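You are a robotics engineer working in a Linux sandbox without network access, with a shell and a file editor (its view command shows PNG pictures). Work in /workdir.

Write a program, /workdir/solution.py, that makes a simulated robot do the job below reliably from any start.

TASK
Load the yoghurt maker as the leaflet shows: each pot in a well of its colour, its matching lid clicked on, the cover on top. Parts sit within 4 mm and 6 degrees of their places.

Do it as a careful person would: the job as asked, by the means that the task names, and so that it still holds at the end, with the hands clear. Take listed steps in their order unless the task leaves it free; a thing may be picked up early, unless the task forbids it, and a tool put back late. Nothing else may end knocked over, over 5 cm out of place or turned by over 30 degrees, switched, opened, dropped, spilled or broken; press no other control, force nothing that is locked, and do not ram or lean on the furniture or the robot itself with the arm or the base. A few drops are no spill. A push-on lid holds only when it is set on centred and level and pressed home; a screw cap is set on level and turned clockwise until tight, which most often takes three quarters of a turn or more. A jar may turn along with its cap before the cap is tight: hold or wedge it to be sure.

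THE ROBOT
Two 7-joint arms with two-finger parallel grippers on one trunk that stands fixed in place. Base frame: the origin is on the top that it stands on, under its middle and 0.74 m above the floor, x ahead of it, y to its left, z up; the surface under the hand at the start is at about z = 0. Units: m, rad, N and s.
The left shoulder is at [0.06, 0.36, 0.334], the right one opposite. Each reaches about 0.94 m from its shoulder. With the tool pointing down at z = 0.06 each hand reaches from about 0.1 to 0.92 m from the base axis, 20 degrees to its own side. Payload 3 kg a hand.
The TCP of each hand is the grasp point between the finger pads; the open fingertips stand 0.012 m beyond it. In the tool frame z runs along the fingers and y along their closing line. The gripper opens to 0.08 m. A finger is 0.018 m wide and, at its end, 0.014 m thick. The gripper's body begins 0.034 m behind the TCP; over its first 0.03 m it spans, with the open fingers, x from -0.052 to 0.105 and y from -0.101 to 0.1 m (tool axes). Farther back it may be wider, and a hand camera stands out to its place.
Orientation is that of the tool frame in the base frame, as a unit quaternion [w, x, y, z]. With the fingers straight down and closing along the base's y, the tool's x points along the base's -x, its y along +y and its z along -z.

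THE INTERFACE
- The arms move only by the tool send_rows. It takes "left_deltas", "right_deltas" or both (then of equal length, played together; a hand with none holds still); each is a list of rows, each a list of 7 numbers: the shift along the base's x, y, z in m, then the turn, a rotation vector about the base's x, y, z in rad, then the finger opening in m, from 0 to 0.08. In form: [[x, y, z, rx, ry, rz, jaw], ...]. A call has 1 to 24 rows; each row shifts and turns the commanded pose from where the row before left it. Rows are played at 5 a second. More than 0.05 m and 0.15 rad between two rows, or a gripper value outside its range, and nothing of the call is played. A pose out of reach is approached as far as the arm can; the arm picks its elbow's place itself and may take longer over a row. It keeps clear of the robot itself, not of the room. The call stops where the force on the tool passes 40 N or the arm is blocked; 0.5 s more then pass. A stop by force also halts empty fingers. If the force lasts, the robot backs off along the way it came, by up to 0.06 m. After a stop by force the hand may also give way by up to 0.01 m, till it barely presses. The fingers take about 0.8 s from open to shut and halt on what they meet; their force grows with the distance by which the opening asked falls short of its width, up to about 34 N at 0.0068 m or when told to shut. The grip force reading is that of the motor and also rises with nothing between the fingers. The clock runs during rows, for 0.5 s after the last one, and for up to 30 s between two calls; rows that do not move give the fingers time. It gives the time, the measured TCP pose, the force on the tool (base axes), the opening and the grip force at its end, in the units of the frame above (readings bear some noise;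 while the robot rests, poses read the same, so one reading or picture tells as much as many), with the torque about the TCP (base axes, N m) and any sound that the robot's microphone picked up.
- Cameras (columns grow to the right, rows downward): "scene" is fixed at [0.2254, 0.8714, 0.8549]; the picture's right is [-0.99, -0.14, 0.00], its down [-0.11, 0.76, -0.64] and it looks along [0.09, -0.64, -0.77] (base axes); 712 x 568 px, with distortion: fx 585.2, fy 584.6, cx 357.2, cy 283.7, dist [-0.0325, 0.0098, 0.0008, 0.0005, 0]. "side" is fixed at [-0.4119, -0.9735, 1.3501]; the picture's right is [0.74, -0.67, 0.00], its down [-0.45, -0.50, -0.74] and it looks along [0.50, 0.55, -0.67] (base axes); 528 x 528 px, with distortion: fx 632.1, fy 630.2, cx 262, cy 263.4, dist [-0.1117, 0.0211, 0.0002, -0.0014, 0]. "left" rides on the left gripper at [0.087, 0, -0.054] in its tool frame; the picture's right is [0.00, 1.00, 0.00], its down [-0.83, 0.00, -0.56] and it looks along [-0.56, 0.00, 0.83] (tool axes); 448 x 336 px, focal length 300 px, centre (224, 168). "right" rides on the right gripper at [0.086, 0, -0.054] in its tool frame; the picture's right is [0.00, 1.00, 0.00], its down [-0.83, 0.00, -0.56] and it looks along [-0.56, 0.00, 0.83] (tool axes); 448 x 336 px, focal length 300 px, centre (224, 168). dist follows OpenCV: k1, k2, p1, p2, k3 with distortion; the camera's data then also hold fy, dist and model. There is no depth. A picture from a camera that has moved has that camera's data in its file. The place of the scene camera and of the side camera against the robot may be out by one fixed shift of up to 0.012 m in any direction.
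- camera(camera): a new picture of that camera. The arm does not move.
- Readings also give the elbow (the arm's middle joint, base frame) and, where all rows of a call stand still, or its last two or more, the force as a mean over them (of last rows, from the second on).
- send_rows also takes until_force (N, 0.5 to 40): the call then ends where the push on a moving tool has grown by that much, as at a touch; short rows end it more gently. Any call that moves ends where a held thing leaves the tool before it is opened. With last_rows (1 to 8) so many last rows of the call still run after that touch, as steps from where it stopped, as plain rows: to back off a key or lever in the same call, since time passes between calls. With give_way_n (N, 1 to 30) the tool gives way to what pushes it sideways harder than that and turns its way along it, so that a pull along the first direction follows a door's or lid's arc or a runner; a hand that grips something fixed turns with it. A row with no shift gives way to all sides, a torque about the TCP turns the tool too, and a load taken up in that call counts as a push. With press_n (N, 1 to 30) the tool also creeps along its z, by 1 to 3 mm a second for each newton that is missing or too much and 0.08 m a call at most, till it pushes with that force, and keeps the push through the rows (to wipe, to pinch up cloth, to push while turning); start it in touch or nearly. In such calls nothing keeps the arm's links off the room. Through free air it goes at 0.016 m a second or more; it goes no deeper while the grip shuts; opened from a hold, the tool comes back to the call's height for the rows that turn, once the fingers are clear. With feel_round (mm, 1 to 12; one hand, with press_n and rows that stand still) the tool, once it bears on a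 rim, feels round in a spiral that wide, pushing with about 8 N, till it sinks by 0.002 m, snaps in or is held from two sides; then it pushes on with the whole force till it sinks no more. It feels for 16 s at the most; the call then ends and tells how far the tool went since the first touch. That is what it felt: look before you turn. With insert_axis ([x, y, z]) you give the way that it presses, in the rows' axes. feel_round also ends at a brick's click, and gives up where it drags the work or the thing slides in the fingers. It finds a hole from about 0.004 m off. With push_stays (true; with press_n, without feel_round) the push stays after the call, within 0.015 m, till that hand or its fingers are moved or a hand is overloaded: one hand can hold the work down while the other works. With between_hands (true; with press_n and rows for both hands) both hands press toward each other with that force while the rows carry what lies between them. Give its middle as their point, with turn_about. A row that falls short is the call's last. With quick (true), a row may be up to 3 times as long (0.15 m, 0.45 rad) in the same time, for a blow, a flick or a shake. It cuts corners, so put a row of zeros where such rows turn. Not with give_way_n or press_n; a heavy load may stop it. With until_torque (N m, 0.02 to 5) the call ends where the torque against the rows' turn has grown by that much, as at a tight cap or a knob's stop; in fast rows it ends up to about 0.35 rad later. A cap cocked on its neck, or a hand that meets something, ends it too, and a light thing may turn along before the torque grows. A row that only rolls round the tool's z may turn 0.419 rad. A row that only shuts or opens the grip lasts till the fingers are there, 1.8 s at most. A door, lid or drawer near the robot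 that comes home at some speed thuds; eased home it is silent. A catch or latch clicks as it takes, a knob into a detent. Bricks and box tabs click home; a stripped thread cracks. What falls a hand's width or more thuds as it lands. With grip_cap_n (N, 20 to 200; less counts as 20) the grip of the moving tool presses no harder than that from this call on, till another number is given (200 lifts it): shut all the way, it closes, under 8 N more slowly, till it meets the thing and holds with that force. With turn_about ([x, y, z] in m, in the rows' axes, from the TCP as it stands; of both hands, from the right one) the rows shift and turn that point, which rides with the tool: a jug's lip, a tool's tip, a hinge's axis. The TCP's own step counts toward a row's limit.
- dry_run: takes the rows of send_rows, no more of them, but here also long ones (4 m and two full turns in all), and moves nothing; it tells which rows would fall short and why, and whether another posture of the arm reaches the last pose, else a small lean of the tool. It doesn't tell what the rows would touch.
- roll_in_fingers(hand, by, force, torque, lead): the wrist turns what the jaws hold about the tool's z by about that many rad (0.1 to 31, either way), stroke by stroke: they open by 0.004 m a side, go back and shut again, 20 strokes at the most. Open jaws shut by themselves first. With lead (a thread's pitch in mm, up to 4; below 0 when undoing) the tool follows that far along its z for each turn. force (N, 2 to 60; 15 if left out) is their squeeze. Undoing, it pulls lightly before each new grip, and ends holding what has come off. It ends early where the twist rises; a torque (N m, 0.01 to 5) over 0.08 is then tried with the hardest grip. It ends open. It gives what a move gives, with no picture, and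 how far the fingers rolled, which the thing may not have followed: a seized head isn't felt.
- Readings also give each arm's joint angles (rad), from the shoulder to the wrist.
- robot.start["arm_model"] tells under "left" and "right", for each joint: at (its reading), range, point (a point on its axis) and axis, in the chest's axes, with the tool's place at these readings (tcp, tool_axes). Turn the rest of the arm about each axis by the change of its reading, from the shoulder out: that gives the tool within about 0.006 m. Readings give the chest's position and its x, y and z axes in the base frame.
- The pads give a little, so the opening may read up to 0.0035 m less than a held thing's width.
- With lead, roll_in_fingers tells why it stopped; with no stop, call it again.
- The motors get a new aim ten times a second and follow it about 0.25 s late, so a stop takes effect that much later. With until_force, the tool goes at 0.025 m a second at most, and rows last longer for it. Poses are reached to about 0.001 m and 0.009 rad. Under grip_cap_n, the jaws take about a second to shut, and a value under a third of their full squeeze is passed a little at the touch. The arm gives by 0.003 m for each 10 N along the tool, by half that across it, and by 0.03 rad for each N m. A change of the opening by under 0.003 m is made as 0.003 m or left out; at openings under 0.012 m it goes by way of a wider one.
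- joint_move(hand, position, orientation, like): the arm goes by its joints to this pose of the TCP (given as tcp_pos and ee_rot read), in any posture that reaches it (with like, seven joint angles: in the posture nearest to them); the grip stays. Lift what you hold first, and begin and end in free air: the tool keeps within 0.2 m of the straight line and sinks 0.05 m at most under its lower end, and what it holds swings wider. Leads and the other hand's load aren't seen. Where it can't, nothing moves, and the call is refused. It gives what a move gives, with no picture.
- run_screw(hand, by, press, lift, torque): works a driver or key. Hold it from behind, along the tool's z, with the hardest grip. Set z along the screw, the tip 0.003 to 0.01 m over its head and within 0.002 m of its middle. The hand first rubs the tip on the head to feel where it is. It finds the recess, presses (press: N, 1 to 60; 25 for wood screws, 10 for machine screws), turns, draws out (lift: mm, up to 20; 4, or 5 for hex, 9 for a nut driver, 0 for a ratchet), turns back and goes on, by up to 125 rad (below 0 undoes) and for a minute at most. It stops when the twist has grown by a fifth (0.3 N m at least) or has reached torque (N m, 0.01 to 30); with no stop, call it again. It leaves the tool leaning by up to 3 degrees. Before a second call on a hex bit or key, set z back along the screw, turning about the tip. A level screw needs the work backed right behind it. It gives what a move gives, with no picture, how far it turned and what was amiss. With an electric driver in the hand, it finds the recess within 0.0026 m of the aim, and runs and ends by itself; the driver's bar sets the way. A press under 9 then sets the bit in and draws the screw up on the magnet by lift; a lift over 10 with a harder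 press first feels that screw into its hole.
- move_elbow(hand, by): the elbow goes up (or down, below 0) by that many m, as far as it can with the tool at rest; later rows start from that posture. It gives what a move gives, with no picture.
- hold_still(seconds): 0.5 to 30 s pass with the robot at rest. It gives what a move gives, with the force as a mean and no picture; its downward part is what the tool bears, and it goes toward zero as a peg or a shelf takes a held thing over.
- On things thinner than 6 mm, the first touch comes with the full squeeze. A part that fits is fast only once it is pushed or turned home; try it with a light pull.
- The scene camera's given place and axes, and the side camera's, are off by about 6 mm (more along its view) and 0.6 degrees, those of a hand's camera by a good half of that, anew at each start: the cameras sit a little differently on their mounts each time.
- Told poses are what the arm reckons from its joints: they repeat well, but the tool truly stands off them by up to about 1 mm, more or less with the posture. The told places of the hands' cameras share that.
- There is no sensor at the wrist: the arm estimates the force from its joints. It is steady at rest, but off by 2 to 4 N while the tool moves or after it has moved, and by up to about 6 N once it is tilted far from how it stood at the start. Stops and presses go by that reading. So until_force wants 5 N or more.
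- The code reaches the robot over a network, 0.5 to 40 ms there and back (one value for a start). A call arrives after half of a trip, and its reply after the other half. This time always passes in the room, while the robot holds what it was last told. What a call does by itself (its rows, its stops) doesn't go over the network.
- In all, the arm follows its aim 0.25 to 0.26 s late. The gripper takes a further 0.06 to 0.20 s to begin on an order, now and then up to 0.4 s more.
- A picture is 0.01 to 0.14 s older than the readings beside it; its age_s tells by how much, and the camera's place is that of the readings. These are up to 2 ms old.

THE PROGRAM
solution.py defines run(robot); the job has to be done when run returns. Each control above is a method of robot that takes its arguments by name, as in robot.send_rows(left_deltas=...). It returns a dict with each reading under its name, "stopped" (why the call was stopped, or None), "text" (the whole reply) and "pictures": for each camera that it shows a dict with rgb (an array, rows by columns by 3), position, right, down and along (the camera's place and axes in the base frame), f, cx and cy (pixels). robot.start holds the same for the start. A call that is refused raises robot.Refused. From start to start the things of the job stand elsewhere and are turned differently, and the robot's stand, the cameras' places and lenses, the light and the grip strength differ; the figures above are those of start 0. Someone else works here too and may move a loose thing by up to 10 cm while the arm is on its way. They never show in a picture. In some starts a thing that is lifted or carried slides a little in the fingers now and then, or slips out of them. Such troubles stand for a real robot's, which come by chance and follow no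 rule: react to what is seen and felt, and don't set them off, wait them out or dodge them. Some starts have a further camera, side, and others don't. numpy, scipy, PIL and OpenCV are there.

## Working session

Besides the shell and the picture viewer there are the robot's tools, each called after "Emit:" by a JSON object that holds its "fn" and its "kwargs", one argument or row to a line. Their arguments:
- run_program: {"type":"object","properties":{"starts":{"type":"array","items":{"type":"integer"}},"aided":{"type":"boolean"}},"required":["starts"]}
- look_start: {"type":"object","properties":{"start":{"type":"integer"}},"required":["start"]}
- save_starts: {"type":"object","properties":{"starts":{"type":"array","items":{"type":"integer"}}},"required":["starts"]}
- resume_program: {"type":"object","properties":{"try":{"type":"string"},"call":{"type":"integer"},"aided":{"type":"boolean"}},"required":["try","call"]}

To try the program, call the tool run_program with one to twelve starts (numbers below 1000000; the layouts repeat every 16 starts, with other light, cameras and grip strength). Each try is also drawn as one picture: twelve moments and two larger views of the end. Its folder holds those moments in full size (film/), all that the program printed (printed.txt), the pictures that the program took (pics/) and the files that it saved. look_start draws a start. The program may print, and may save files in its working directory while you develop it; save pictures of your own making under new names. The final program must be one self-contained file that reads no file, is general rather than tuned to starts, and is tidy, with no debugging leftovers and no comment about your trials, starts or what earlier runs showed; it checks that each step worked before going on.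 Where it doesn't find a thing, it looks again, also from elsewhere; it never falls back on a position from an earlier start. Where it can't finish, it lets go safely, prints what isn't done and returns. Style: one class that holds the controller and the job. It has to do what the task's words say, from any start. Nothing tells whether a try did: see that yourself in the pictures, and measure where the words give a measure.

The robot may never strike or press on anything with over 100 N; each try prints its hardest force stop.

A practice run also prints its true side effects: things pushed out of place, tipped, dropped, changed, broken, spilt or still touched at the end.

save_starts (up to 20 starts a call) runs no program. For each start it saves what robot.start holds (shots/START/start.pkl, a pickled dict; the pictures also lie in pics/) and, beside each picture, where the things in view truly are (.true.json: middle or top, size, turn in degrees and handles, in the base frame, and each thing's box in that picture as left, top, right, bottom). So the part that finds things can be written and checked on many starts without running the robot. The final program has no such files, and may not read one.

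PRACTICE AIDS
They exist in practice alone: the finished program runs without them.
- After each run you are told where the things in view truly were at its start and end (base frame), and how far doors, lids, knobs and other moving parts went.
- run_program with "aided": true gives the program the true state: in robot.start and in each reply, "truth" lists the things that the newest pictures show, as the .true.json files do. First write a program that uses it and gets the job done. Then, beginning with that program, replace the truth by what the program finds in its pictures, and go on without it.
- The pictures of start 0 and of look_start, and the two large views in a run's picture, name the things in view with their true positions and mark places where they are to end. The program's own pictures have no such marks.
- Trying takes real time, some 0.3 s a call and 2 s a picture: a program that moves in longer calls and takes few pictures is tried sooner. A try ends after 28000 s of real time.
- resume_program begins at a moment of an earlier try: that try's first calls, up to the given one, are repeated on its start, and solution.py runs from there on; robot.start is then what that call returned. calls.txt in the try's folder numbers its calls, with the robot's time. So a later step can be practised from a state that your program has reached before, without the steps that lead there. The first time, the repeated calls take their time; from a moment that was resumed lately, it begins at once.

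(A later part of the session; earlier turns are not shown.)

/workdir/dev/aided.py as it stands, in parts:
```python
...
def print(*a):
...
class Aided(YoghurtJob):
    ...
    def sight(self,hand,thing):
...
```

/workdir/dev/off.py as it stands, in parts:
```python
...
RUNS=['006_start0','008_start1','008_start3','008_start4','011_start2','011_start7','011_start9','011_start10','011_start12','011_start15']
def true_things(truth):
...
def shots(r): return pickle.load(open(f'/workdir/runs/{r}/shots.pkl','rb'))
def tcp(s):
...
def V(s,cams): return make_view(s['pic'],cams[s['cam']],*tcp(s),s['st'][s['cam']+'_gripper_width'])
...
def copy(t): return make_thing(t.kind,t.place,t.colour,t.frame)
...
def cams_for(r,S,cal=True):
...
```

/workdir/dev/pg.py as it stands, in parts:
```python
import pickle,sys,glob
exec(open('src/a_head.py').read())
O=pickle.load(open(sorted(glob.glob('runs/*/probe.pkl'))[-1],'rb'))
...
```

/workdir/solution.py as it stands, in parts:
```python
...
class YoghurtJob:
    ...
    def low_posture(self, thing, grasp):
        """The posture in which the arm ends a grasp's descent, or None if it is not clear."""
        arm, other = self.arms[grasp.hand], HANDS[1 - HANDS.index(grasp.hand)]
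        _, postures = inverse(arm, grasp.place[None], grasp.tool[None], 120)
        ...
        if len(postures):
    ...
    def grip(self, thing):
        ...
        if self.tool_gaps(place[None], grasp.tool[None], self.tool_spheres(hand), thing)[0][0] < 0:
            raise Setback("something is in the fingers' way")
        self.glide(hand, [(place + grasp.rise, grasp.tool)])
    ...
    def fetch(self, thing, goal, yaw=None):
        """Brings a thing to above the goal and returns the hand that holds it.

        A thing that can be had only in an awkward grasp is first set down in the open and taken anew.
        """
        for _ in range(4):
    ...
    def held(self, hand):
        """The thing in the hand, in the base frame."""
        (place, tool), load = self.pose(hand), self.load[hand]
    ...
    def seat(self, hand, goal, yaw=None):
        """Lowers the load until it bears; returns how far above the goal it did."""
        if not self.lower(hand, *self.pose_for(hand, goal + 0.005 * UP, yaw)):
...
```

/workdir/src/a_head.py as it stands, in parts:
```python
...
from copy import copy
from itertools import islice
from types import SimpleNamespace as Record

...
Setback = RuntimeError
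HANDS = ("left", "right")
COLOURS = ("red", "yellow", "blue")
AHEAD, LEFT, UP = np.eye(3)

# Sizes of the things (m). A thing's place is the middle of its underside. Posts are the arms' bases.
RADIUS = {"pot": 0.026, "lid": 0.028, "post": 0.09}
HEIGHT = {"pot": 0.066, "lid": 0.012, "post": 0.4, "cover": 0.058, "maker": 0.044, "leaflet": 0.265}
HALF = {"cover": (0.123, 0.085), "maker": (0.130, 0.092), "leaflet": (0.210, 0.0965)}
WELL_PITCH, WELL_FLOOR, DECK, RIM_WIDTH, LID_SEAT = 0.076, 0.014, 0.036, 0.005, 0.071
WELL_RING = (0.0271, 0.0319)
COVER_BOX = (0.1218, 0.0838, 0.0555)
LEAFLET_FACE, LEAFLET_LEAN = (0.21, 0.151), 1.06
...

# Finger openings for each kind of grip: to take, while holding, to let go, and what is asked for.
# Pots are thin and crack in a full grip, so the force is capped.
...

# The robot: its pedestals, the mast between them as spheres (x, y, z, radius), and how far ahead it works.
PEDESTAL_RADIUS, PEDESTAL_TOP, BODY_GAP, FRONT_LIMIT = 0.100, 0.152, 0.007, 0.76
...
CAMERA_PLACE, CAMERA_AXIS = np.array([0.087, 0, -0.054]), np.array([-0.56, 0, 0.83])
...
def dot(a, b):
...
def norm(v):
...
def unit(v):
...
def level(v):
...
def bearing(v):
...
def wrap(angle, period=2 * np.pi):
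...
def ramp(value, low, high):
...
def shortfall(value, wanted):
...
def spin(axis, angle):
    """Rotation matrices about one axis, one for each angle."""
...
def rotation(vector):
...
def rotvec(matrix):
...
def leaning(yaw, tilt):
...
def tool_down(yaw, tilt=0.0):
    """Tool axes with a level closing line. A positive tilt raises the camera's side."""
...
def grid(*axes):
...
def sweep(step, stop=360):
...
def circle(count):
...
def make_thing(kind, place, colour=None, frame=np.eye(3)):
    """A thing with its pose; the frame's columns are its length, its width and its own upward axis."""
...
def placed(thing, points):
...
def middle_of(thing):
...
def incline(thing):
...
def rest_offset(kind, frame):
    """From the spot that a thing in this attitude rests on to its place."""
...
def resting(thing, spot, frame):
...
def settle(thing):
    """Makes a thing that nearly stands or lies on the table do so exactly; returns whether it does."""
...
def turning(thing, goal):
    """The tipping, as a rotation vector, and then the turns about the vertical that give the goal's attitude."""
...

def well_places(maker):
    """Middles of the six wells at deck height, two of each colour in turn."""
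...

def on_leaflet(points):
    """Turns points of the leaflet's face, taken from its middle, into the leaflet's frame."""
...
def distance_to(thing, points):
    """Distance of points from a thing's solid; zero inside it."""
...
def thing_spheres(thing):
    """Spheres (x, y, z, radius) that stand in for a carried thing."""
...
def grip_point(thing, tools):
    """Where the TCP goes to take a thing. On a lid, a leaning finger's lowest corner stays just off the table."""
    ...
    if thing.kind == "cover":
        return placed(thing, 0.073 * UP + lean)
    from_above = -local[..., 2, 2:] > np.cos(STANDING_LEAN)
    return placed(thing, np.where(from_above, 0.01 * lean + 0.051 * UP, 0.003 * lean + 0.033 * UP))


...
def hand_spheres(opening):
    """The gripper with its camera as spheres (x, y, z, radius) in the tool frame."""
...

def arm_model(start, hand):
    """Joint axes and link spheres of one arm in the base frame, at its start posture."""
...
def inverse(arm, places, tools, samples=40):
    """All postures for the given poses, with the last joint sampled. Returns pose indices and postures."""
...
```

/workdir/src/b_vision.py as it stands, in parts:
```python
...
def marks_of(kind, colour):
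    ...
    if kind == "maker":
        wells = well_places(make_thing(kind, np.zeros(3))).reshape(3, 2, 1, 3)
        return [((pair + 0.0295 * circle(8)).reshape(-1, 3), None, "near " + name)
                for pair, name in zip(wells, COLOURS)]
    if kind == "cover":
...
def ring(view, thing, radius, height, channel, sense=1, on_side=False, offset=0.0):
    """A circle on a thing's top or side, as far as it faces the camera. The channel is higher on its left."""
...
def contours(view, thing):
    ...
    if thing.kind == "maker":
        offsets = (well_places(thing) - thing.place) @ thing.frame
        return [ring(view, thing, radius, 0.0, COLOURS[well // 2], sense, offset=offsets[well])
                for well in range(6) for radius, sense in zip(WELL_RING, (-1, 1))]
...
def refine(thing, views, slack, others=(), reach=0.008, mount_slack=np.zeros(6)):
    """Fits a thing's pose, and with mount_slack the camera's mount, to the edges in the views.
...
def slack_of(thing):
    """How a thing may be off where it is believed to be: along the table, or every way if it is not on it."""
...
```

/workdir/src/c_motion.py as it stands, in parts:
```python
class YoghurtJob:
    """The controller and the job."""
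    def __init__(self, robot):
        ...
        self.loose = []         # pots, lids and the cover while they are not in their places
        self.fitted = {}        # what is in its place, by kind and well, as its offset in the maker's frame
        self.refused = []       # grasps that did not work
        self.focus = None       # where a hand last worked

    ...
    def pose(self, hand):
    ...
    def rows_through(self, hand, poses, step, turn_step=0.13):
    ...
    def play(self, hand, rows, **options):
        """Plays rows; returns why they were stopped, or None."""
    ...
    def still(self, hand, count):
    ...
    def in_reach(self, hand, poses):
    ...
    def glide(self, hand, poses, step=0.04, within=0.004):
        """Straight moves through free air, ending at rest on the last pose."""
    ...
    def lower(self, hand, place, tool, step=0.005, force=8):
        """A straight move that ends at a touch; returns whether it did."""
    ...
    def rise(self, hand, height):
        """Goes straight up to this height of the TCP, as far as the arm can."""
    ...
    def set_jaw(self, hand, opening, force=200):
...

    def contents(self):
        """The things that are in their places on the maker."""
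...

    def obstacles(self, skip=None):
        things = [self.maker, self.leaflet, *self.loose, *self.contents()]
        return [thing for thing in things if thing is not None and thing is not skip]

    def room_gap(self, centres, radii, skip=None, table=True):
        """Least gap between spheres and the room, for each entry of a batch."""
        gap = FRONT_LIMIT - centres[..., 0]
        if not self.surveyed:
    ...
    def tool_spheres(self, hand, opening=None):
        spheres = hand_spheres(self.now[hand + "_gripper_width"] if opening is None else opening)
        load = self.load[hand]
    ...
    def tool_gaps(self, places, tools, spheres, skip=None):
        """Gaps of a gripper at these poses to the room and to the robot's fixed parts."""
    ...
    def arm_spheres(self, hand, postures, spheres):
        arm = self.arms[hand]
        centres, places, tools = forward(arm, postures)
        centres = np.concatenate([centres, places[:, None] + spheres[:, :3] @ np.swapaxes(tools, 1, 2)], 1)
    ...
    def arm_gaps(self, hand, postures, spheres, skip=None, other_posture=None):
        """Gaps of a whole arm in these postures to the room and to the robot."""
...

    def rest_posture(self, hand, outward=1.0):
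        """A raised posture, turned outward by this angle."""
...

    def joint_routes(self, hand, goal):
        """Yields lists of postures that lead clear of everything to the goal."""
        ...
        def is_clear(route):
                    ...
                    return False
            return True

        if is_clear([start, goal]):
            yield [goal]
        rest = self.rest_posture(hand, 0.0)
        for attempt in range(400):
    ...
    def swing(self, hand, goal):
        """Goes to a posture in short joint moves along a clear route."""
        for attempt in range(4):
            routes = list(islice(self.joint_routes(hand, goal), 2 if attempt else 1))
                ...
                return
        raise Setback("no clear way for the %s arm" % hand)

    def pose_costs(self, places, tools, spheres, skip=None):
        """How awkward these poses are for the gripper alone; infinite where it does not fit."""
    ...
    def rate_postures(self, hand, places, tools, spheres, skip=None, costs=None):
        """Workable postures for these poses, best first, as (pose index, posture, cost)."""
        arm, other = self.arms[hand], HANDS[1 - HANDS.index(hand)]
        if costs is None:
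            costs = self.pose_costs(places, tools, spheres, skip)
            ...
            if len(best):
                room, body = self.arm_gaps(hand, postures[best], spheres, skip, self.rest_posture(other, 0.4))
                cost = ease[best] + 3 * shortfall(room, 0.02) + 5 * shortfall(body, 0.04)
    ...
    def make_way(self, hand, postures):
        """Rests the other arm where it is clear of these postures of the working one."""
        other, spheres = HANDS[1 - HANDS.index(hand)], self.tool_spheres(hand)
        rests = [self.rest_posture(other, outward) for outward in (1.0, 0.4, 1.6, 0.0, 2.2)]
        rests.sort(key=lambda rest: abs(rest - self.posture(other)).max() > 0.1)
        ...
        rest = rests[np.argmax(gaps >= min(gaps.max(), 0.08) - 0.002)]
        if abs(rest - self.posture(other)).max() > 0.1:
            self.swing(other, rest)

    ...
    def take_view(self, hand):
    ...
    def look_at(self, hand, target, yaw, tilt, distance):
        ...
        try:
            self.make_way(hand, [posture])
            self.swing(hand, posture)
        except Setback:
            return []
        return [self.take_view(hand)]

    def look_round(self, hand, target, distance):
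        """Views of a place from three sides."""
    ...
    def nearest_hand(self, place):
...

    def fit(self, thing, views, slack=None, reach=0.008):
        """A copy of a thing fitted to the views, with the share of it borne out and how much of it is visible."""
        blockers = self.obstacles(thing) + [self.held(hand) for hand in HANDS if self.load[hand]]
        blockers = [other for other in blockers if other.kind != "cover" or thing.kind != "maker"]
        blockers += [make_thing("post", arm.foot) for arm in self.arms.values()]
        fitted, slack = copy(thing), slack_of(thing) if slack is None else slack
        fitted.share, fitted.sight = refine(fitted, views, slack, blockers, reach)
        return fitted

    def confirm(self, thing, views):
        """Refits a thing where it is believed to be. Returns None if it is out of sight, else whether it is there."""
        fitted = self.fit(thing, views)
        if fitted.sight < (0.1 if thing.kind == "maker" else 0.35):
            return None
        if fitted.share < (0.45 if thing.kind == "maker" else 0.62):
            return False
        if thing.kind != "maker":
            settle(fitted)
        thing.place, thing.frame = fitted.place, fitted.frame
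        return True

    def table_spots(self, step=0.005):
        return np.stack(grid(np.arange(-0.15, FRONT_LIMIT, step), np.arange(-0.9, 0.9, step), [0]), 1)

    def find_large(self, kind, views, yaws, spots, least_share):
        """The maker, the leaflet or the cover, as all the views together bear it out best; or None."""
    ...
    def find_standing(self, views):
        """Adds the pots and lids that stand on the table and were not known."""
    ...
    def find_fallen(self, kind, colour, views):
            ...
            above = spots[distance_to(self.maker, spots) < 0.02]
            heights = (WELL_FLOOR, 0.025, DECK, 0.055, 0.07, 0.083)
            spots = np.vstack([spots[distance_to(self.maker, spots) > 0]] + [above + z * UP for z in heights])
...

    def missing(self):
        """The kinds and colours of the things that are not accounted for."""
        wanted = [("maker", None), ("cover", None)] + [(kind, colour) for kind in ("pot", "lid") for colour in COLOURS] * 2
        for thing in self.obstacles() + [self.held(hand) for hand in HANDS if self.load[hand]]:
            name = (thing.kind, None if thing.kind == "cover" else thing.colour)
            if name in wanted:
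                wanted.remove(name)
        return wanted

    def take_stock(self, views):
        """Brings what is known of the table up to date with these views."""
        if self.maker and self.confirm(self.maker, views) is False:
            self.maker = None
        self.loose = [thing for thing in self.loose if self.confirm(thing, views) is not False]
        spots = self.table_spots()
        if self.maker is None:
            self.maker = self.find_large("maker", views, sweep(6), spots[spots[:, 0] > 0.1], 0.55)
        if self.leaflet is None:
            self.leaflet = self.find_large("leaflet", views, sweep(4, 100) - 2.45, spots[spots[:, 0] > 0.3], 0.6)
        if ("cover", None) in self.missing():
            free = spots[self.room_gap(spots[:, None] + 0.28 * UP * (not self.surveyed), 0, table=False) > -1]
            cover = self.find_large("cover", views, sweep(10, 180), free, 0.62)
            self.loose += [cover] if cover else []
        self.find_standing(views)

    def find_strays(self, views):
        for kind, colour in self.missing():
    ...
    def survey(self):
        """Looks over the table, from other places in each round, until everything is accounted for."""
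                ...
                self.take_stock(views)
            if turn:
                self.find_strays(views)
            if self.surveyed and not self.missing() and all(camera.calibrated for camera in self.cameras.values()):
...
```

```bash
cd /workdir && cat > src/d_job.py <<'EOF'

    # ------------------------------------------------------------ picking up

    def grasps(self, thing, grip):
        """Ways to take a thing with this grip. The hand comes from above, or partly along its own lean."""
        yaw, lean, slant = grid(sweep(7.5), np.radians(grip.leans), [0, 1])
        tools = thing.frame @ tool_down(yaw, lean) @ spin(UP, grip.roll)
        steep, askew = -tools[:, 2, 2], tools[:, 2, 1]
        wanted = (steep > 0.4) & (abs(askew) < 0.6) & ((slant == 0) | (steep < 0.955))
        tools, lean, slant, askew = tools[wanted], lean[wanted], slant[wanted, None], askew[wanted]
        if not wanted.any():
            return
        places, spheres = grip_point(thing, tools), hand_spheres(grip.take)
        rises = HOVER[thing.kind] * unit(unit(UP - askew[:, None] * tools[..., 1]) - 2 * slant * tools[..., 2])
        in_view = dot(unit(middle_of(thing) - places - rises - tools @ CAMERA_PLACE), tools @ CAMERA_AXIS)
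        costs = np.max([self.pose_costs(places + share * rises, tools, spheres, thing) for share in (0, 0.5, 1)], 0)
        costs += 10 * np.maximum(0.95 - in_view, 0) + 4 * abs(askew) + 5 * (abs(lean) > STANDING_LEAN) + grip.roll
        for hand in HANDS:
            far = 1.5 * norm(thing.place - self.arms[hand].foot)
            for index, posture, cost in self.rate_postures(hand, places + rises, tools, spheres, thing, costs + far):
                yield Record(hand=hand, grip=grip, place=places[index], tool=tools[index], rise=rises[index],
                             lean=abs(lean[index]), posture=posture, cost=cost)

    def low_posture(self, thing, grasp):
        """The posture in which the arm ends a grasp's descent, or None if it is not clear."""
        _, postures = inverse(self.arms[grasp.hand], grasp.place[None], grasp.tool[None], 120)
        postures = postures[np.argsort(norm(postures - grasp.posture))[:5]]
        if len(postures):
            room, body = self.arm_gaps(grasp.hand, postures, hand_spheres(grasp.grip.take), thing, rest_posture(0.4))
            if abs(postures[0] - grasp.posture).max() < 0.8 and room.min() > 0 and body.max() > BODY_GAP:
                return postures[0]
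        return None

    def approach(self, thing):
        """Brings a hand over the thing and returns a grasp that the arm can make from there, or None."""
        grips = [GRIPS[thing.kind]] + [GRIPS["ends"]] * (thing.kind == "pot")
        limit = len(self.tried) + 10
        for grasp in sorted((grasp for grip in grips for grasp in self.grasps(thing, grip)), key=lambda g: g.cost):
            if len(self.tried) == limit:
                break
            if any(grasp.hand == old.hand and norm(grasp.place - old.place) < 0.02
                   and abs(grasp.posture - old.posture).max() < 0.3 for old in self.tried):
                continue
            low = self.low_posture(thing, grasp)
            if low is None:
                continue
            self.tried.append(grasp)
            self.set_jaw(grasp.hand, grasp.grip.take)
            if (self.make_way(grasp.hand, [grasp.posture, low]) and self.swing(grasp.hand, grasp.posture)
                    and self.in_reach(grasp.hand, [(grasp.place, grasp.tool)])):
                return grasp
        return None

    def pick_up(self, thing):
        """Closes a hand on a thing, after a fresh look at it. Returns the grasp, or None if there is none."""
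        self.focus, planned, unknown = thing.place, copy(thing), len(self.missing())
        grasp = self.approach(thing)
        if grasp is None:
            return None
        hand, views = grasp.hand, [self.take_view(grasp.hand)]
        there = self.confirm(thing, views)
        self.take_stock(views, thing if there else None)
        if there is False or len(self.missing()) > unknown or norm(thing.place - planned.place) > 0.012:
            raise Setback("things are not where they were")
        tool = rotation(np.cross(planned.frame[:, 2], thing.frame[:, 2])) @ grasp.tool
        place = grip_point(thing, tool)
        if self.tool_gaps(place[None], tool[None], self.tool_spheres(hand), thing)[0][0] < 0:
            raise Setback("something is in the fingers' way")
        self.glide(hand, [(place + grasp.rise, tool)])
        self.lower(hand, place, tool)
        if norm(self.pose(hand)[0] - place) > 0.004:
            self.play(hand, self.rows_through(hand, [(place + grasp.rise, tool)], 0.02))
            raise Setback("the hand did not get down to it")
        self.set_jaw(hand, grasp.grip.ask, grasp.grip.force)
        self.forget(thing)
        place, tool = self.pose(hand)
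        thing.place = thing.place - (middle_of(thing) - place) @ tool[:, 1] * tool[:, 1]
        self.take_load(hand, thing, grasp.grip)
        self.check_grip(hand)
        return grasp

    def take_load(self, hand, thing, grip):
        """Notes how a thing sits in the hand."""
        place, tool = self.pose(hand)
        load = make_thing(thing.kind, (thing.place - place) @ tool, thing.colour, tool.T @ thing.frame)
        load.grip, load.spheres = grip, thing_spheres(load)
        self.load[hand] = load

    def held(self, hand):
        """The thing in the hand, in the base frame."""
        (place, tool), load = self.pose(hand), self.load[hand]
        return make_thing(load.kind, place + tool @ load.place, load.colour, tool @ load.frame)

    def holds(self, hand):
        return abs(self.now[hand + "_gripper_width"] - self.load[hand].grip.hold) < 0.004

    def check_grip(self, hand):
        if not self.holds(hand):
            raise Setback("it is not in the fingers")

    # ------------------------------------------------------------ carrying

    def skim(self, hand, spots, tools, goal, floor):
        """The poses that take the load over these spots as low as is clear, with their cost; or None."""
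        load, heights = self.load[hand], floor + np.arange(0, 0.115, 0.011)
        lowest = spots + [rest_offset(load.kind, tool @ load.frame) for tool in tools] - tools @ load.place
        places = lowest[:, None] + heights[:, None] * UP
        room, body = self.tool_gaps(places.reshape(-1, 3), tools.repeat(len(heights), 0), self.tool_spheres(hand))
        room, body = room.reshape(len(spots), -1), body.reshape(len(spots), -1)
        clear = room > np.clip(room[[0, -1]].max(1).min() - 0.002, 0.001, CARRY_GAP)
        clear &= body > np.clip(body[0, 0] - 0.002, 0.003, 0.015)
        clear[-1] &= heights > min(goal.place[2] * (incline(goal) < 1) + 0.022, heights[-2])
        levels = np.pad(clear.argmax(1), 1, "edge")
        chosen = np.arange(len(spots)), np.max([levels[:-2], levels[1:-1], levels[2:]], 0)
        if not clear[chosen].all() or body[0, :chosen[1][0] + 1].min() < 0.003:
            return None
        return 6 * heights[chosen[1]].mean() + shortfall(body[chosen], 0.08).mean(), list(zip(places[chosen], tools))

    def paths(self, hand, goal, tipping, turn, floor):
        """Clear paths for the load to above the goal, the short and low ones first."""
        start, end, foot = level(middle_of(self.held(hand))), level(middle_of(goal)), self.arms[hand].foot
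        middle, share, paths = (start + end) / 2, np.linspace(0, 1, 21), []
        vias = [middle] + [np.array([x, y, 0]) for x in (0.3, 0.37, 0.44) for y in (start[1], middle[1])]
        vias += [foot + 0.34 * unit(point - foot) for point in (start, middle)] + list(end + 0.13 * circle(8))
        for via in vias:
            lengths = np.cumsum([0, norm(via - start), norm(end - via)]) + [0, 1e-6, 2e-6]
            spots = np.stack([np.interp(share * lengths[2], lengths, axis) for axis in zip(start, via, end)], 1)
            for late in (0.0, 0.4):
                done = ramp(share, late, 1)
                tools = spin(UP, turn * done) @ rotation(tipping * done[:, None]) @ self.pose(hand)[1]
                path = self.skim(hand, spots, tools, goal, floor)
                if path:
                    paths.append((path[0] + lengths[2] + 0.1 * late, path[1]))
        return [poses for _, poses in sorted(paths, key=lambda path: path[0])]

    def ways(self, hand, goal, floor):
        """Yields ways to carry the load: the poses of a path, then the pose at the goal."""
        load, posture, tried = self.load[hand], self.posture(hand), []
        tipping, turns = turning(self.held(hand), goal)
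        tools = spin(UP, turns) @ rotation(tipping) @ self.pose(hand)[1]
        places = goal.place - tools @ load.place
        rated = self.rate_postures(hand, places, tools, hand_spheres(load.grip.leave))
        for index, end, _ in sorted(rated, key=lambda entry: entry[2] + 0.4 * abs(entry[1] - posture)[2::2].sum()):
            turn = turns[index]
            if len(tried) == 4 or any(abs(wrap(turn - old)) < 0.4 for old in tried):
                continue
            if not tried:
                self.make_way(hand, [posture, end])
            tried.append(turn)
            for way_round in [turn] + [turn - 2 * np.pi * np.sign(turn)] * int(abs(turn) > 1.5):
                for poses in self.paths(hand, goal, tipping, way_round, floor)[:6:5]:
                    yield poses + [(places[index], tools[index])]

    def carry(self, hand, goals, floors=(CARRY_FLOOR,), tries=12):
        """Lifts the load and carries it to above the first goal that it can; returns that goal, or None."""
        for goal, floor in product(goals, floors):
            for poses in islice(self.ways(hand, goal, floor), tries):
                if self.in_reach(hand, poses):
                    for part in (poses[:1], poses[1:-1]):
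                        self.glide(hand, part, step=0.025)
                        self.check_grip(hand)
                    return goal
        return None

    def fetch(self, thing, goal):
        """Brings a thing to above the goal and returns the hand that holds it.

        A thing that can be had only in an awkward grasp is first set down in the open and taken anew.
        """
        for _ in range(5):
            grasp = self.pick_up(thing)
            if grasp is None:
                self.make_room(thing)
            elif grasp.lean < PLACING_LEAN and self.carry(grasp.hand, [goal]):
                return grasp.hand
            else:
                thing = self.set_aside(grasp.hand)
        raise Setback("there is no way to carry it")

    def make_room(self, thing):
        """Moves away a neighbour that may keep the hand from a thing."""
        self.tried = []
        neighbours = [other for other in self.loose if 0 < norm(other.place - thing.place) < 0.15]
        for other in sorted(neighbours, key=lambda other: norm(other.place - thing.place)):
            grasp = self.pick_up(other)
            if grasp:
                self.set_aside(grasp.hand, 0.12)
                return
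        raise Setback("there is no way to reach it")

    # ------------------------------------------------------------ setting down

    def pose_for(self, hand, goal, above):
        """The tool's pose that holds the load this far above the goal."""
        tipping, turns = turning(self.held(hand), goal)
        tool = spin(UP, min(turns, key=abs)) @ rotation(tipping) @ self.pose(hand)[1]
        return goal.place + above * UP - tool @ self.load[hand].place, tool

    def seat(self, hand, goal):
        """Lowers the load until it bears; returns how far above the goal it did."""
        if not self.lower(hand, *self.pose_for(hand, goal, 0.005), step=0.0025):
            self.lower(hand, *self.pose_for(hand, goal, -0.006), step=0.0012, force=6)
        self.check_grip(hand)
        return self.held(hand).place[2] - goal.place[2]

    def let_go(self, hand):
        """Opens the fingers and draws back; returns the thing that they held."""
        thing, opening = self.held(hand), self.load[hand].grip.leave
        self.load[hand], self.focus = None, thing.place
        settle(thing)
        self.loose.append(thing)
        self.set_jaw(hand, opening)
        self.rise(hand, self.pose(hand)[0][2] + HOVER[thing.kind])
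        return thing

    def open_places(self, hand, least_shift):
        """Poses for the load where a hand can come at it freely: standing if the grasp allows it, else lying."""
        thing, foot = self.held(hand), self.arms[hand].foot
        stands = -self.load[hand].frame[2, 2] > np.cos(STANDING_LEAN)
        radius = norm(np.array(HALF["cover"])) if thing.kind == "cover" else RADIUS[thing.kind] + 0.025 * (not stands)
        x, y = grid(np.arange(0.2, 0.49, 0.02), np.arange(-0.7, 0.71, 0.02))
        spots = np.stack([x, y, 0 * x], 1)[abs(y) < max(0.45, abs(thing.place[1]))]
        room = self.room_gap(spots[:, None] + 0.01 * UP, radius, table=False)
        shift = norm(spots - level(middle_of(thing)))
        base = np.minimum(*[norm(spots - arm.foot) for arm in self.arms.values()])
        costs = shift + 0.5 * shortfall(room, 0.06) + 2 * np.maximum(0.34 - base, 0)
        chosen = []
        for spot in spots[np.argsort(costs)][((room > 0.02) & (shift > least_shift))[np.argsort(costs)]]:
            if len(chosen) < 10 and all(norm(spot - other) > 0.05 for other in chosen):
                chosen.append(spot)
        upright = spin(UP, bearing(thing.frame[:, 0]))
        return [resting(thing, spot, upright if stands else leaning(bearing(spot - foot), np.pi / 2))
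                for spot in chosen]

    def set_aside(self, hand, least_shift=0.03):
        """Sets the load down in the open, or else where it is, and returns it."""
        goal = self.carry(hand, self.open_places(hand, least_shift), (CARRY_FLOOR, 0.01), 2)
        if goal:
            self.seat(hand, goal)
        else:
            thing, (place, tool) = self.held(hand), self.pose(hand)
            drop = thing.place[2] - rest_offset(thing.kind, thing.frame)[2] + 0.006
            self.lower(hand, place - drop * UP, tool, step=0.0025)
        return self.let_go(hand)

    # ------------------------------------------------------------ the job

    def seat_of(self, step):
        """The pose in which the thing of a step is to end."""
        if step.kind == "lid":
            spot = self.fitted["pot", step.well].place
        else:
            spot = WELLS[step.well] if step.kind == "pot" else np.zeros(3)
        place = placed(self.maker, level(spot) + SEAT[step.kind] * UP)
        return make_thing(step.kind, place, step.colour, self.maker.frame)

    def note_fitted(self, thing, well):
        offset = (thing.place - self.maker.place) @ self.maker.frame
        self.fitted[thing.kind, well] = make_thing(thing.kind, offset, thing.colour)

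    def sight_load(self, hand, step):
        """Measures in one picture how the load sits in the fingers and where its seat is."""
        views, thing, tool = [self.take_view(hand)], self.held(hand), self.pose(hand)[1]
        self.check_grip(hand)
        squash = (self.now[hand + "_gripper_width"] + 0.0003) / (2 * RADIUS["pot"]) if thing.kind == "pot" else 1
        squeeze = tool @ np.diag([1, squash, 1]) @ tool.T
        thing.frame = squeeze @ thing.frame
        share, _ = refine(thing, views, np.kron(np.eye(2), tool) * IN_HAND_SLACK[thing.kind])
        if share < 0.6:
            raise Setback("it has shifted in the fingers")
        thing.frame = rotation(rotvec(np.linalg.solve(squeeze, thing.frame)))
        self.take_load(hand, thing, self.load[hand].grip)
        if self.confirm(self.maker, views, 0.1) is False:
            self.focus = self.maker.place
            raise Setback("the maker is not where it was")
        if thing.kind == "lid":
            pot = on_maker(self.maker, self.fitted["pot", step.well])
            pot = self.fit(pot, views, [0.001, 0.001, 0.0003, 0, 0, 0], 0.003)
            if pot.share > 0.6:
                self.note_fitted(pot, step.well)

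    def put_on(self, hand, step):
        """Lowers the load onto its seat; returns whether it went all the way down."""
        for _ in range(1 if step.kind == "cover" else 3):
            self.rise(hand, self.pose_for(hand, self.seat_of(step), POISE[step.kind])[0][2])
            for _ in range(3):
                self.sight_load(hand, step)
                poised = self.pose_for(hand, self.seat_of(step), POISE[step.kind])
                shift = norm(poised[0] - self.pose(hand)[0])
                self.glide(hand, [poised], step=0.015, within=0.0008)
                if shift < 0.008:
                    break
            self.heard = ""
            if self.seat(hand, self.seat_of(step)) < 0.004:
                return True
        return False

    def check_seated(self, hand, step):
        """Looks whether a thing that was let go sits on its seat."""
        views = [self.take_view(hand)]
        self.confirm(self.maker, views, 0.1)
        seat = self.seat_of(step)
        seen = self.fit(seat, views, [0.002, 0.002, 0.001, 0.02, 0.02, 0.02], 0.005)
        off = (seen.place - seat.place) @ seat.frame
        if seen.share < 0.6 or abs(off).max() > 0.0035 or norm(rotvec(seen.frame @ seat.frame.T)) > 0.08:
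            raise Setback("it does not sit in its place")

    def press_home(self, hand, lid):
        """Presses on a lid's middle with the fingertips, harder each time, until it clicks."""
        top, tool = lid.place + (HEIGHT["lid"] + 0.012) * UP, self.pose(hand)[1]
        tool = tool_down(bearing(-tool[:, 0]))
        self.set_jaw(hand, 0.014)
        self.glide(hand, [(top + 0.012 * UP, tool)], within=0.001)
        self.lower(hand, top - 0.004 * UP, tool, step=0.002, force=6)
        for force in (20, 30, 30):
            if "snap" not in self.heard:
                self.play(hand, self.still(hand, 8), press_n=force)
        self.rise(hand, top[2] + 0.035)
        if "snap" not in self.heard:
            raise Setback("it did not click")

    def install(self, step):
        """One step of the leaflet. A thing that has strayed onto the maker goes first, else the easiest to reach."""
        things = [thing for thing in self.loose if (thing.kind, thing.colour) == (step.kind, step.colour)]
        if not things or not self.maker or not all(camera.calibrated for camera in self.cameras.values()):
            raise Setback("it or the maker was not found")
        thing = max(things, key=lambda thing: (distance_to(self.maker, level(middle_of(thing))) < 0.01,
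                                               min(norm(thing.place - arm.foot) for arm in self.arms.values())))
        hand = self.fetch(thing, self.seat_of(step))
        down = self.put_on(hand, step)
        if down or step.kind == "cover":
            thing = self.let_go(hand)
        if not down:
            raise Setback("it does not go all the way down")
        self.check_seated(hand, step)
        if step.kind == "lid" and "snap" not in self.heard:
            self.press_home(hand, self.seat_of(step))
        self.forget(thing)
        self.note_fitted(self.seat_of(step), step.well)

    def empty_hand(self, hand):
        if self.load[hand] and self.holds(hand):
            self.set_aside(hand)
        elif self.load[hand]:
            self.let_go(hand)

    def recover(self):
        """Empties the hands and looks again: first where the last work was done, then everywhere."""
        focus = self.focus
        for hand in HANDS:
            self.empty_hand(hand)
        for place in [] if focus is None else [focus] + [self.focus] * int(norm(self.focus - focus) > 0.15):
            views = self.look_round(self.nearest_hand(place), level(place), 0.38)
            self.take_stock(views)
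            self.find_strays(views)
        if self.missing() or focus is None:
            self.survey()

    def complete(self, step):
        """Does a step, with a fresh look after each setback; returns whether it is done."""
        self.tried = []
        for attempt in range(ATTEMPTS):
            try:
                if attempt:
                    self.recover()
                self.install(step)
                return True
            except (Setback, self.robot.Refused) as setback:
                print(f"{step.name}: {setback}")
        return False

    def raise_hand(self, hand):
        place, tool = self.pose(hand)
        self.glide(hand, [(place + [-0.02, 0, 0.06], tool), (np.array([0.42, place[1], 0.45]), tool)])

    def park(self, hand):
        self.empty_hand(hand)
        self.rise(hand, 0.2)
        self.swing(hand, rest_posture(1.0))

    def work(self):
        left_to_do = list(STEPS)
        try:
            for hand in HANDS:
                self.raise_hand(hand)
            self.survey()
        except (Setback, self.robot.Refused) as setback:
            print(f"First look: {setback}")
        while left_to_do and self.complete(left_to_do[0]):
            left_to_do.pop(0)
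        for hand in HANDS * 2:
            try:
                self.park(hand)
            except (Setback, self.robot.Refused) as setback:
                print(f"Parking the {hand} arm: {setback}")
        print("Not done: " + ", ".join(step.name for step in left_to_do) if left_to_do else "The maker is loaded.")


def run(robot):
    YoghurtJob(robot).work()
EOF
python - <<'EOF'
import re
def sub(f,a,b,n=1):
    s=open(f).read(); assert s.count(a)>=1,(f,a); open(f,'w').write(s.replace(a,b) if n==0 else s.replace(a,b,n))
A='src/a_head.py'; B='src/b_vision.py'; C='src/c_motion.py'
sub(A,"from itertools import islice\n","from itertools import islice, product\n")
sub(A,'''AHEAD, LEFT, UP = np.eye(3)
''','''AHEAD, LEFT, UP = np.eye(3)

# The leaflet's steps in their order, and how often each is attempted.
STEPS = [Record(kind=kind, colour=colour, well=2 * pair + side, name=f"{which} {colour} {kind}")
         for kind in ("pot", "lid") for pair, colour in enumerate(COLOURS)
         for side, which in enumerate(("first", "second"))] + [Record(kind="cover", colour=None, well=0, name="cover")]
ATTEMPTS = 8
''')
sub(A,'''WELL_PITCH, WELL_FLOOR, DECK, RIM_WIDTH, LID_SEAT = 0.076, 0.014, 0.036, 0.005, 0.071
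WELL_RING = (0.0271, 0.0319)
''','''DECK, RIM_WIDTH, WELL_RING = 0.036, 0.005, (0.0271, 0.0319)
WELLS = np.array([(x, y, DECK) for x in (-0.076, 0, 0.076) for y in (-0.038, 0.038)])
SEAT = {"pot": 0.014, "lid": 0.071, "cover": DECK}
''')
s=open(A).read()
i=s.index('# Finger openings for each'); j=s.index('# The robot: its pedestals')
s=s[:i]+'''# The grips: the tool's leans against the thing's axis (degrees), its roll, and the finger openings to take,
# while holding, to let go and to ask for. Pots are thin and crack in a full grip, so the force is capped.
LEANS = (0, -10, 10, -20, 20, -26, -30, -33, 30, -40, 40, 46, -48, 50, 56, 63, -75, 75, -90, 90, -105, 105)
GRIPS = {"pot": Record(leans=LEANS, roll=0, take=0.072, hold=0.0495, leave=0.062, ask=0.044, force=20),
         "ends": Record(leans=(-90, 90), roll=np.pi / 2, take=0.08, hold=0.0645, leave=0.08, ask=0.059, force=20),
         "lid": Record(leans=LEANS, roll=0, take=0.074, hold=0.055, leave=0.066, ask=0.044, force=20),
         "cover": Record(leans=(0, -10, 10), roll=0, take=0.06, hold=0.028, leave=0.045, ask=0.0, force=200)}

# The greatest lean with which a thing is put in its place, and with which it can be stood on the table.
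PLACING_LEAN, STANDING_LEAN = 0.4, 1.15

# Heights: of the hand over a grasp, of a load over its seat, and of a load over the table and other things.
HOVER = {"pot": 0.065, "lid": 0.09, "cover": 0.09}
POISE = {"pot": 0.038, "lid": 0.025, "cover": 0.06}
CARRY_FLOOR, CARRY_GAP = 0.032, 0.012

# How far a load may have slid along and about the tool's axes. Of the cover, only the knob is in sight.
IN_HAND_SLACK = {"pot": (0.004, 0.001, 0.004, 0.02, 0.06, 0), "lid": (0.004, 0.001, 0.004, 0.02, 0.06, 0),
                 "cover": (0.002, 0.001, 0.004, 0, 0, 0)}

'''+s[j:]
i=s.index('def well_places'); j=s.index('def on_leaflet')
s=s[:i]+'''def on_maker(maker, thing):
    """Turns a thing from the maker's frame into the base frame."""
    return make_thing(thing.kind, placed(maker, thing.place), thing.colour, maker.frame)


'''+s[j:]
s=s.replace('''        return placed(thing, 0.073 * UP + lean)
    from_above = -local[..., 2, 2:] > np.cos(STANDING_LEAN)
    return placed(thing, np.where(from_above, 0.01 * lean + 0.051 * UP, 0.003 * lean + 0.033 * UP))
''','''        return placed(thing, 0.003 * lean + 0.073 * UP)
    height = np.where(-local[..., 2, 2:] > np.cos(STANDING_LEAN), 0.051, 0.033)
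    return placed(thing, (0.01 if incline(thing) < 0.15 else 0.003) * lean + height * UP)
''')
s=s.replace('''def arm_model(start, hand):''','''def rest_posture(outward):
    """A raised posture of either arm, turned outward by this angle."""
    return np.array([-outward, -0.6, 0.0, 1.8, 0.0, 1.9, 0.0])


def arm_model(start, hand):''')
open(A,'w').write(s)
sub(B,'''        wells = well_places(make_thing(kind, np.zeros(3))).reshape(3, 2, 1, 3)
        return [((pair + 0.0295 * circle(8)).reshape(-1, 3), None, "near " + name)
                for pair, name in zip(wells, COLOURS)]''','''        return [((pair + 0.0295 * circle(8)).reshape(-1, 3), None, "near " + name)
                for pair, name in zip(WELLS.reshape(3, 2, 1, 3), COLOURS)]''')
sub(B,'''        offsets = (well_places(thing) - thing.place) @ thing.frame
        return [ring(view, thing, radius, 0.0, COLOURS[well // 2], sense, offset=offsets[well])''','''        return [ring(view, thing, radius, 0.0, COLOURS[well // 2], sense, offset=WELLS[well])''')
sub(C,'''        self.fitted = {}        # what is in its place, by kind and well, as its offset in the maker's frame
        self.refused = []       # grasps that did not work
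''','''        self.fitted = {}        # what is in its place, by kind and well, in the maker's frame
        self.tried = []         # the grasps tried in the present step
''')
s=open(C).read()
i=s.index('    def contents(self)'); j=s.index('    def room_gap')
s=s[:i]+'''    def obstacles(self, skip=None):
        """The known things that are not in a hand, without the one in the place of skip."""
        contents = [on_maker(self.maker, thing) for thing in self.fitted.values() if self.maker]
        return [thing for thing in [self.maker, self.leaflet, *self.loose, *contents]
                if thing and not (skip and thing.kind == skip.kind and norm(thing.place - skip.place) < 0.01)]

'''+s[j:]
i=s.index('    def rest_posture'); j=s.index('    def joint_routes')
s=s[:i]+s[j:]
s=s.replace('self.rest_posture(hand, 0.0)','rest_posture(0.0)').replace('self.rest_posture(other, 0.4)','rest_posture(0.4)').replace('self.rest_posture(other, outward)','rest_posture(outward)')
s=s.replace('''        arm, other = self.arms[hand], HANDS[1 - HANDS.index(hand)]
        if costs is None:''','''        arm = self.arms[hand]
        if costs is None:''')
s=s.replace('''        """Goes to a posture in short joint moves along a clear route."""
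        for attempt in range(4):''','''        """Goes to a posture in short joint moves along a clear route; returns whether there was one."""
        if abs(goal - self.posture(hand)).max() < 0.02:
            return True
        for attempt in range(4):''')
s=s.replace('''                return
        raise Setback("no clear way for the %s arm" % hand)''','''                return True
        return False''')
s=s.replace('''        """Rests the other arm where it is clear of these postures of the working one."""''','''        """Rests the other arm clear of these postures of the working one; returns whether it could."""''')
s=s.replace('''        if abs(rest - self.posture(other)).max() > 0.1:
            self.swing(other, rest)''','''        return abs(rest - self.posture(other)).max() < 0.1 or self.swing(other, rest)''')
s=s.replace('''        try:
            self.make_way(hand, [posture])
            self.swing(hand, posture)
        except Setback:
            return []
        return [self.take_view(hand)]''','''        return [self.take_view(hand)] if self.make_way(hand, [posture]) and self.swing(hand, posture) else []''')
i=s.index('    def fit(self'); j=s.index('    def table_spots')
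s=s[:i]+'''    def fit(self, thing, views, slack=None, reach=0.008):
        """A copy of a thing fitted to the views, with the share of it borne out and how much of it is visible."""
        blockers = self.obstacles(thing) + [self.held(hand) for hand in HANDS if self.load[hand]]
        blockers = [other for other in blockers if other.kind != "cover" or thing.kind != "maker"]
        blockers += [make_thing("post", arm.foot) for arm in self.arms.values()]
        fitted, slack = copy(thing), slack_of(thing) if slack is None else slack
        if thing.kind == "maker":
            fitted.place = level(thing.place)
        fitted.share, fitted.sight = refine(fitted, views, slack, blockers, reach)
        return fitted

    def confirm(self, thing, views, least_sight=0.35):
        """Refits a thing where it is believed to be. Returns whether it is there, or None if the views can't tell."""
        fitted = self.fit(thing, views)
        if fitted.sight < least_sight or fitted.share < (0.45 if thing.kind == "maker" else 0.62):
            return False if fitted.sight >= least_sight and fitted.share < 0.4 else None
        if thing.kind != "maker":
            settle(fitted)
        thing.place, thing.frame = fitted.place, fitted.frame
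        return True

    def forget(self, thing):
        self.loose = [other for other in self.loose if other is not thing]

'''+s[j:]
s=s.replace("heights = (WELL_FLOOR, 0.025,",'heights = (SEAT["pot"], 0.025,')
i=s.index('    def missing(self'); j=s.index('    def find_strays')
s=s[:i]+'''    def missing(self):
        """The kinds and colours of the things that are not accounted for."""
        wanted = [("maker", None)] + [(step.kind, step.colour) for step in STEPS]
        for thing in [self.maker, *self.loose, *self.fitted.values(), *self.load.values()]:
            if thing and (thing.kind, thing.colour) in wanted:
                wanted.remove((thing.kind, thing.colour))
        return wanted

    def take_stock(self, views, seen=None):
        """Brings what is known of the table up to date with these views."""
        if self.maker and self.confirm(self.maker, views) is False:
            self.maker = None
        self.loose = [thing for thing in self.loose if thing is seen or self.confirm(thing, views) is not False]
        spots = self.table_spots()
        if len(views) > 1 and self.maker is None:
            self.maker = self.find_large("maker", views, sweep(6), spots[spots[:, 0] > 0.1], 0.55)
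        if len(views) > 1 and self.leaflet is None:
            self.leaflet = self.find_large("leaflet", views, sweep(4, 100) - 2.45, spots[spots[:, 0] > 0.3], 0.6)
        if len(views) > 1 and ("cover", None) in self.missing():
            for thing in self.obstacles():
                spots = spots[distance_to(thing, spots) > 0.06]
            cover = self.find_large("cover", views, sweep(10, 180), spots, 0.68)
            self.loose += [cover] if cover else []
        self.find_standing(views)

'''+s[j:]
s=s.replace("            if turn:\n                self.find_strays","            if turn or self.focus is not None:\n                self.find_strays")
open(C,'w').write(s)
EOF
cat src/*.py > /tmp/all.py && python -m pyflakes /tmp/all.py 2>&1 | head; python -c "import ast;ast.parse(open('/tmp/all.py').read())"; awk 'length>120' /tmp/all.py; grep -n "well_places\|WELL_FLOOR\|LID_SEAT\|JAWS\|CARRY_HEIGHT\|refused" /tmp/all.py; wc -l /tmp/all.py
```

```text
python3.13: No module named pyflakes
1453 /tmp/all.py
```

```bash
cd /workdir && sed -i '/^def copy(t)/d' dev/off.py && cat > dev/t_hover.py <<'EOF'
exec(open('/workdir/dev/off.py').read())
rng=np.random.default_rng(0)
def state(r,s,cams):
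    j=YoghurtJob(Record(start=pickle.load(open('/workdir/shots/%s/start.pkl'%r.split('start')[1],'rb')))); j.cameras=cams; j.now.update(s['st']); j.surveyed=True
    for t in true_things(s['truth']):
        if t.tilt>10: continue
        if t.kind in('maker','leaflet'): setattr(j,t.kind,t)
        else: j.loose.append(t)
    return j
P=[];Q=[];W=[];N=0;tt=0;ims=[]
for r in RUNS:
    S=shots(r); cams=cams_for(r,S)
    for i,s in enumerate(S):
        if s['name'] not in('hover','well'): continue
        j=state(r,s,cams); v=V(s,cams)
        if s['name']=='well':
            if not j.maker: continue
            p=tcp(s)[0]; c=[t for t in j.loose if norm(level(t.place-p))<.02 and t.place[2]>.005]
            if not c: continue
            t=max(c,key=lambda t:t.place[2]+.1*(t.kind=='cover')); m=j.fit(j.maker,[v]); f=j.fit(t,[v],[0.002, 0.002, 0.001, 0.02, 0.02, 0.02], 0.005)
            W.append((t.kind,f.share,f.sight,m.share,m.sight,*abs((f.place-t.place)-(m.place-j.maker.place))*1e3,norm(rotvec(f.frame@t.frame.T)))); continue
        for t in [j.maker,*j.loose]:
            if t is None or t.place[2]>.005: continue
            f=j.fit(t,[v]); P.append((t.kind,f.share,f.sight,norm(level(f.place-t.place))*1e3))
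            if f.sight>.35 and (f.share<.62 or P[-1][3]>2.5): print(r,i,t.kind,t.colour,np.round(P[-1][1:],2),round(norm(t.place-v.eye),2))
            if f.sight>.35:
              for d in(.015,.05):
                g=copy(t); g.place=t.place+d*circle(12)[rng.integers(12)]; keep=j.loose; j.forget(t); mk=j.maker
                if t is mk: j.maker=None
                f=j.fit(g,[v]); j.loose=keep; j.maker=mk
                if f.sight>.35 and norm(f.place-t.place)>.003: Q.append((t.kind,d,f.share))
        n=len(j.loose); t0=time.time(); j.find_standing([v]); tt+=time.time()-t0; N+=1
        for t in j.loose[n:]: print('NEW',r,i,t.kind,t.colour,t.place.round(3),round(t.share,2),round(t.sight,2))
print('find',tt/N,N)
for k in('pot','lid','cover','maker'):
    a=np.array([p[1:] for p in P if p[0]==k and p[2]>.35]); print(k,len(a),'share pct',np.percentile(a[:,0],[0,1,5,50]).round(2),'err',np.percentile(a[:,2],[50,95,100]).round(1))
    for d in(.015,.05):
        a=np.array([p[2] for p in Q if p[:2]==(k,d)]); print('  absent',d,len(a),np.percentile(a,[50,90,99,100]).round(2) if len(a) else '')
    a=np.array([w[1:] for w in W if w[0]==k])
    if len(a): print('  seated',len(a),'min',a.min(0).round(2),'max',a.max(0).round(2))
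EOF
time python dev/t_hover.py 2>&1 | tail -70
```

```text
006_start0 15 pot blue [0.86 0.42 3.4 ] 0.38
008_start1 23 lid yellow [0.57 0.5  6.35] 0.2
011_start2 15 pot yellow [0.98 0.35 2.83] 0.32
011_start2 19 pot blue [0.89 0.44 2.71] 0.36
find 0.08252452752169441 136
pot 105 share pct [0.8  0.85 0.89 0.97] err [1.  1.9 3.4]
  absent 0.015 102 [0.21 0.3  0.41 0.41]
  absent 0.05 94 [0.13 0.22 0.33 0.38]
  seated 53 min [0.53 0.82 0.98 0.19 0.01 0.   0.   0.  ] max [0.99 0.93 1.   0.74 1.83 1.   0.76 0.01]
lid 104 share pct [0.57 0.93 0.95 1.  ] err [1.  1.7 6.4]
  absent 0.015 99 [0.07 0.3  0.56 0.6 ]
  absent 0.05 98 [0.   0.04 0.13 0.13]
  seated 51 min [0.73 0.92 0.92 0.12 0.04 0.01 0.   0.  ] max [1.   1.   1.   0.39 1.27 0.99 0.3  0.01]
cover 8 share pct [0.81 0.81 0.81 0.92] err [1.3 1.8 1.9]
  absent 0.015 8 [0.27 0.46 0.51 0.52]
  absent 0.05 8 [0.08 0.19 0.23 0.24]
  seated 8 min [0.76 0.66 0.49 0.24 0.06 0.03 0.11 0.  ] max [0.98 0.73 0.84 0.45 1.01 0.58 0.56 0.02]
Traceback (most recent call last):
  File "/workdir/dev/t_hover.py", line 36, in <module>
    a=np.array([p[1:] for p in P if p[0]==k and p[2]>.35]); print(k,len(a),'share pct',np.percentile(a[:,0],[0,1,5,50]).round(2),'err',np.percentile(a[:,2],[50,95,100]).round(1))
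                                                                                                     ~^^^^^
IndexError: too many indices for array: array is 1-dimensional, but 2 were indexed
real	0m37.176s
user	0m48.277s
sys	0m0.855s
```

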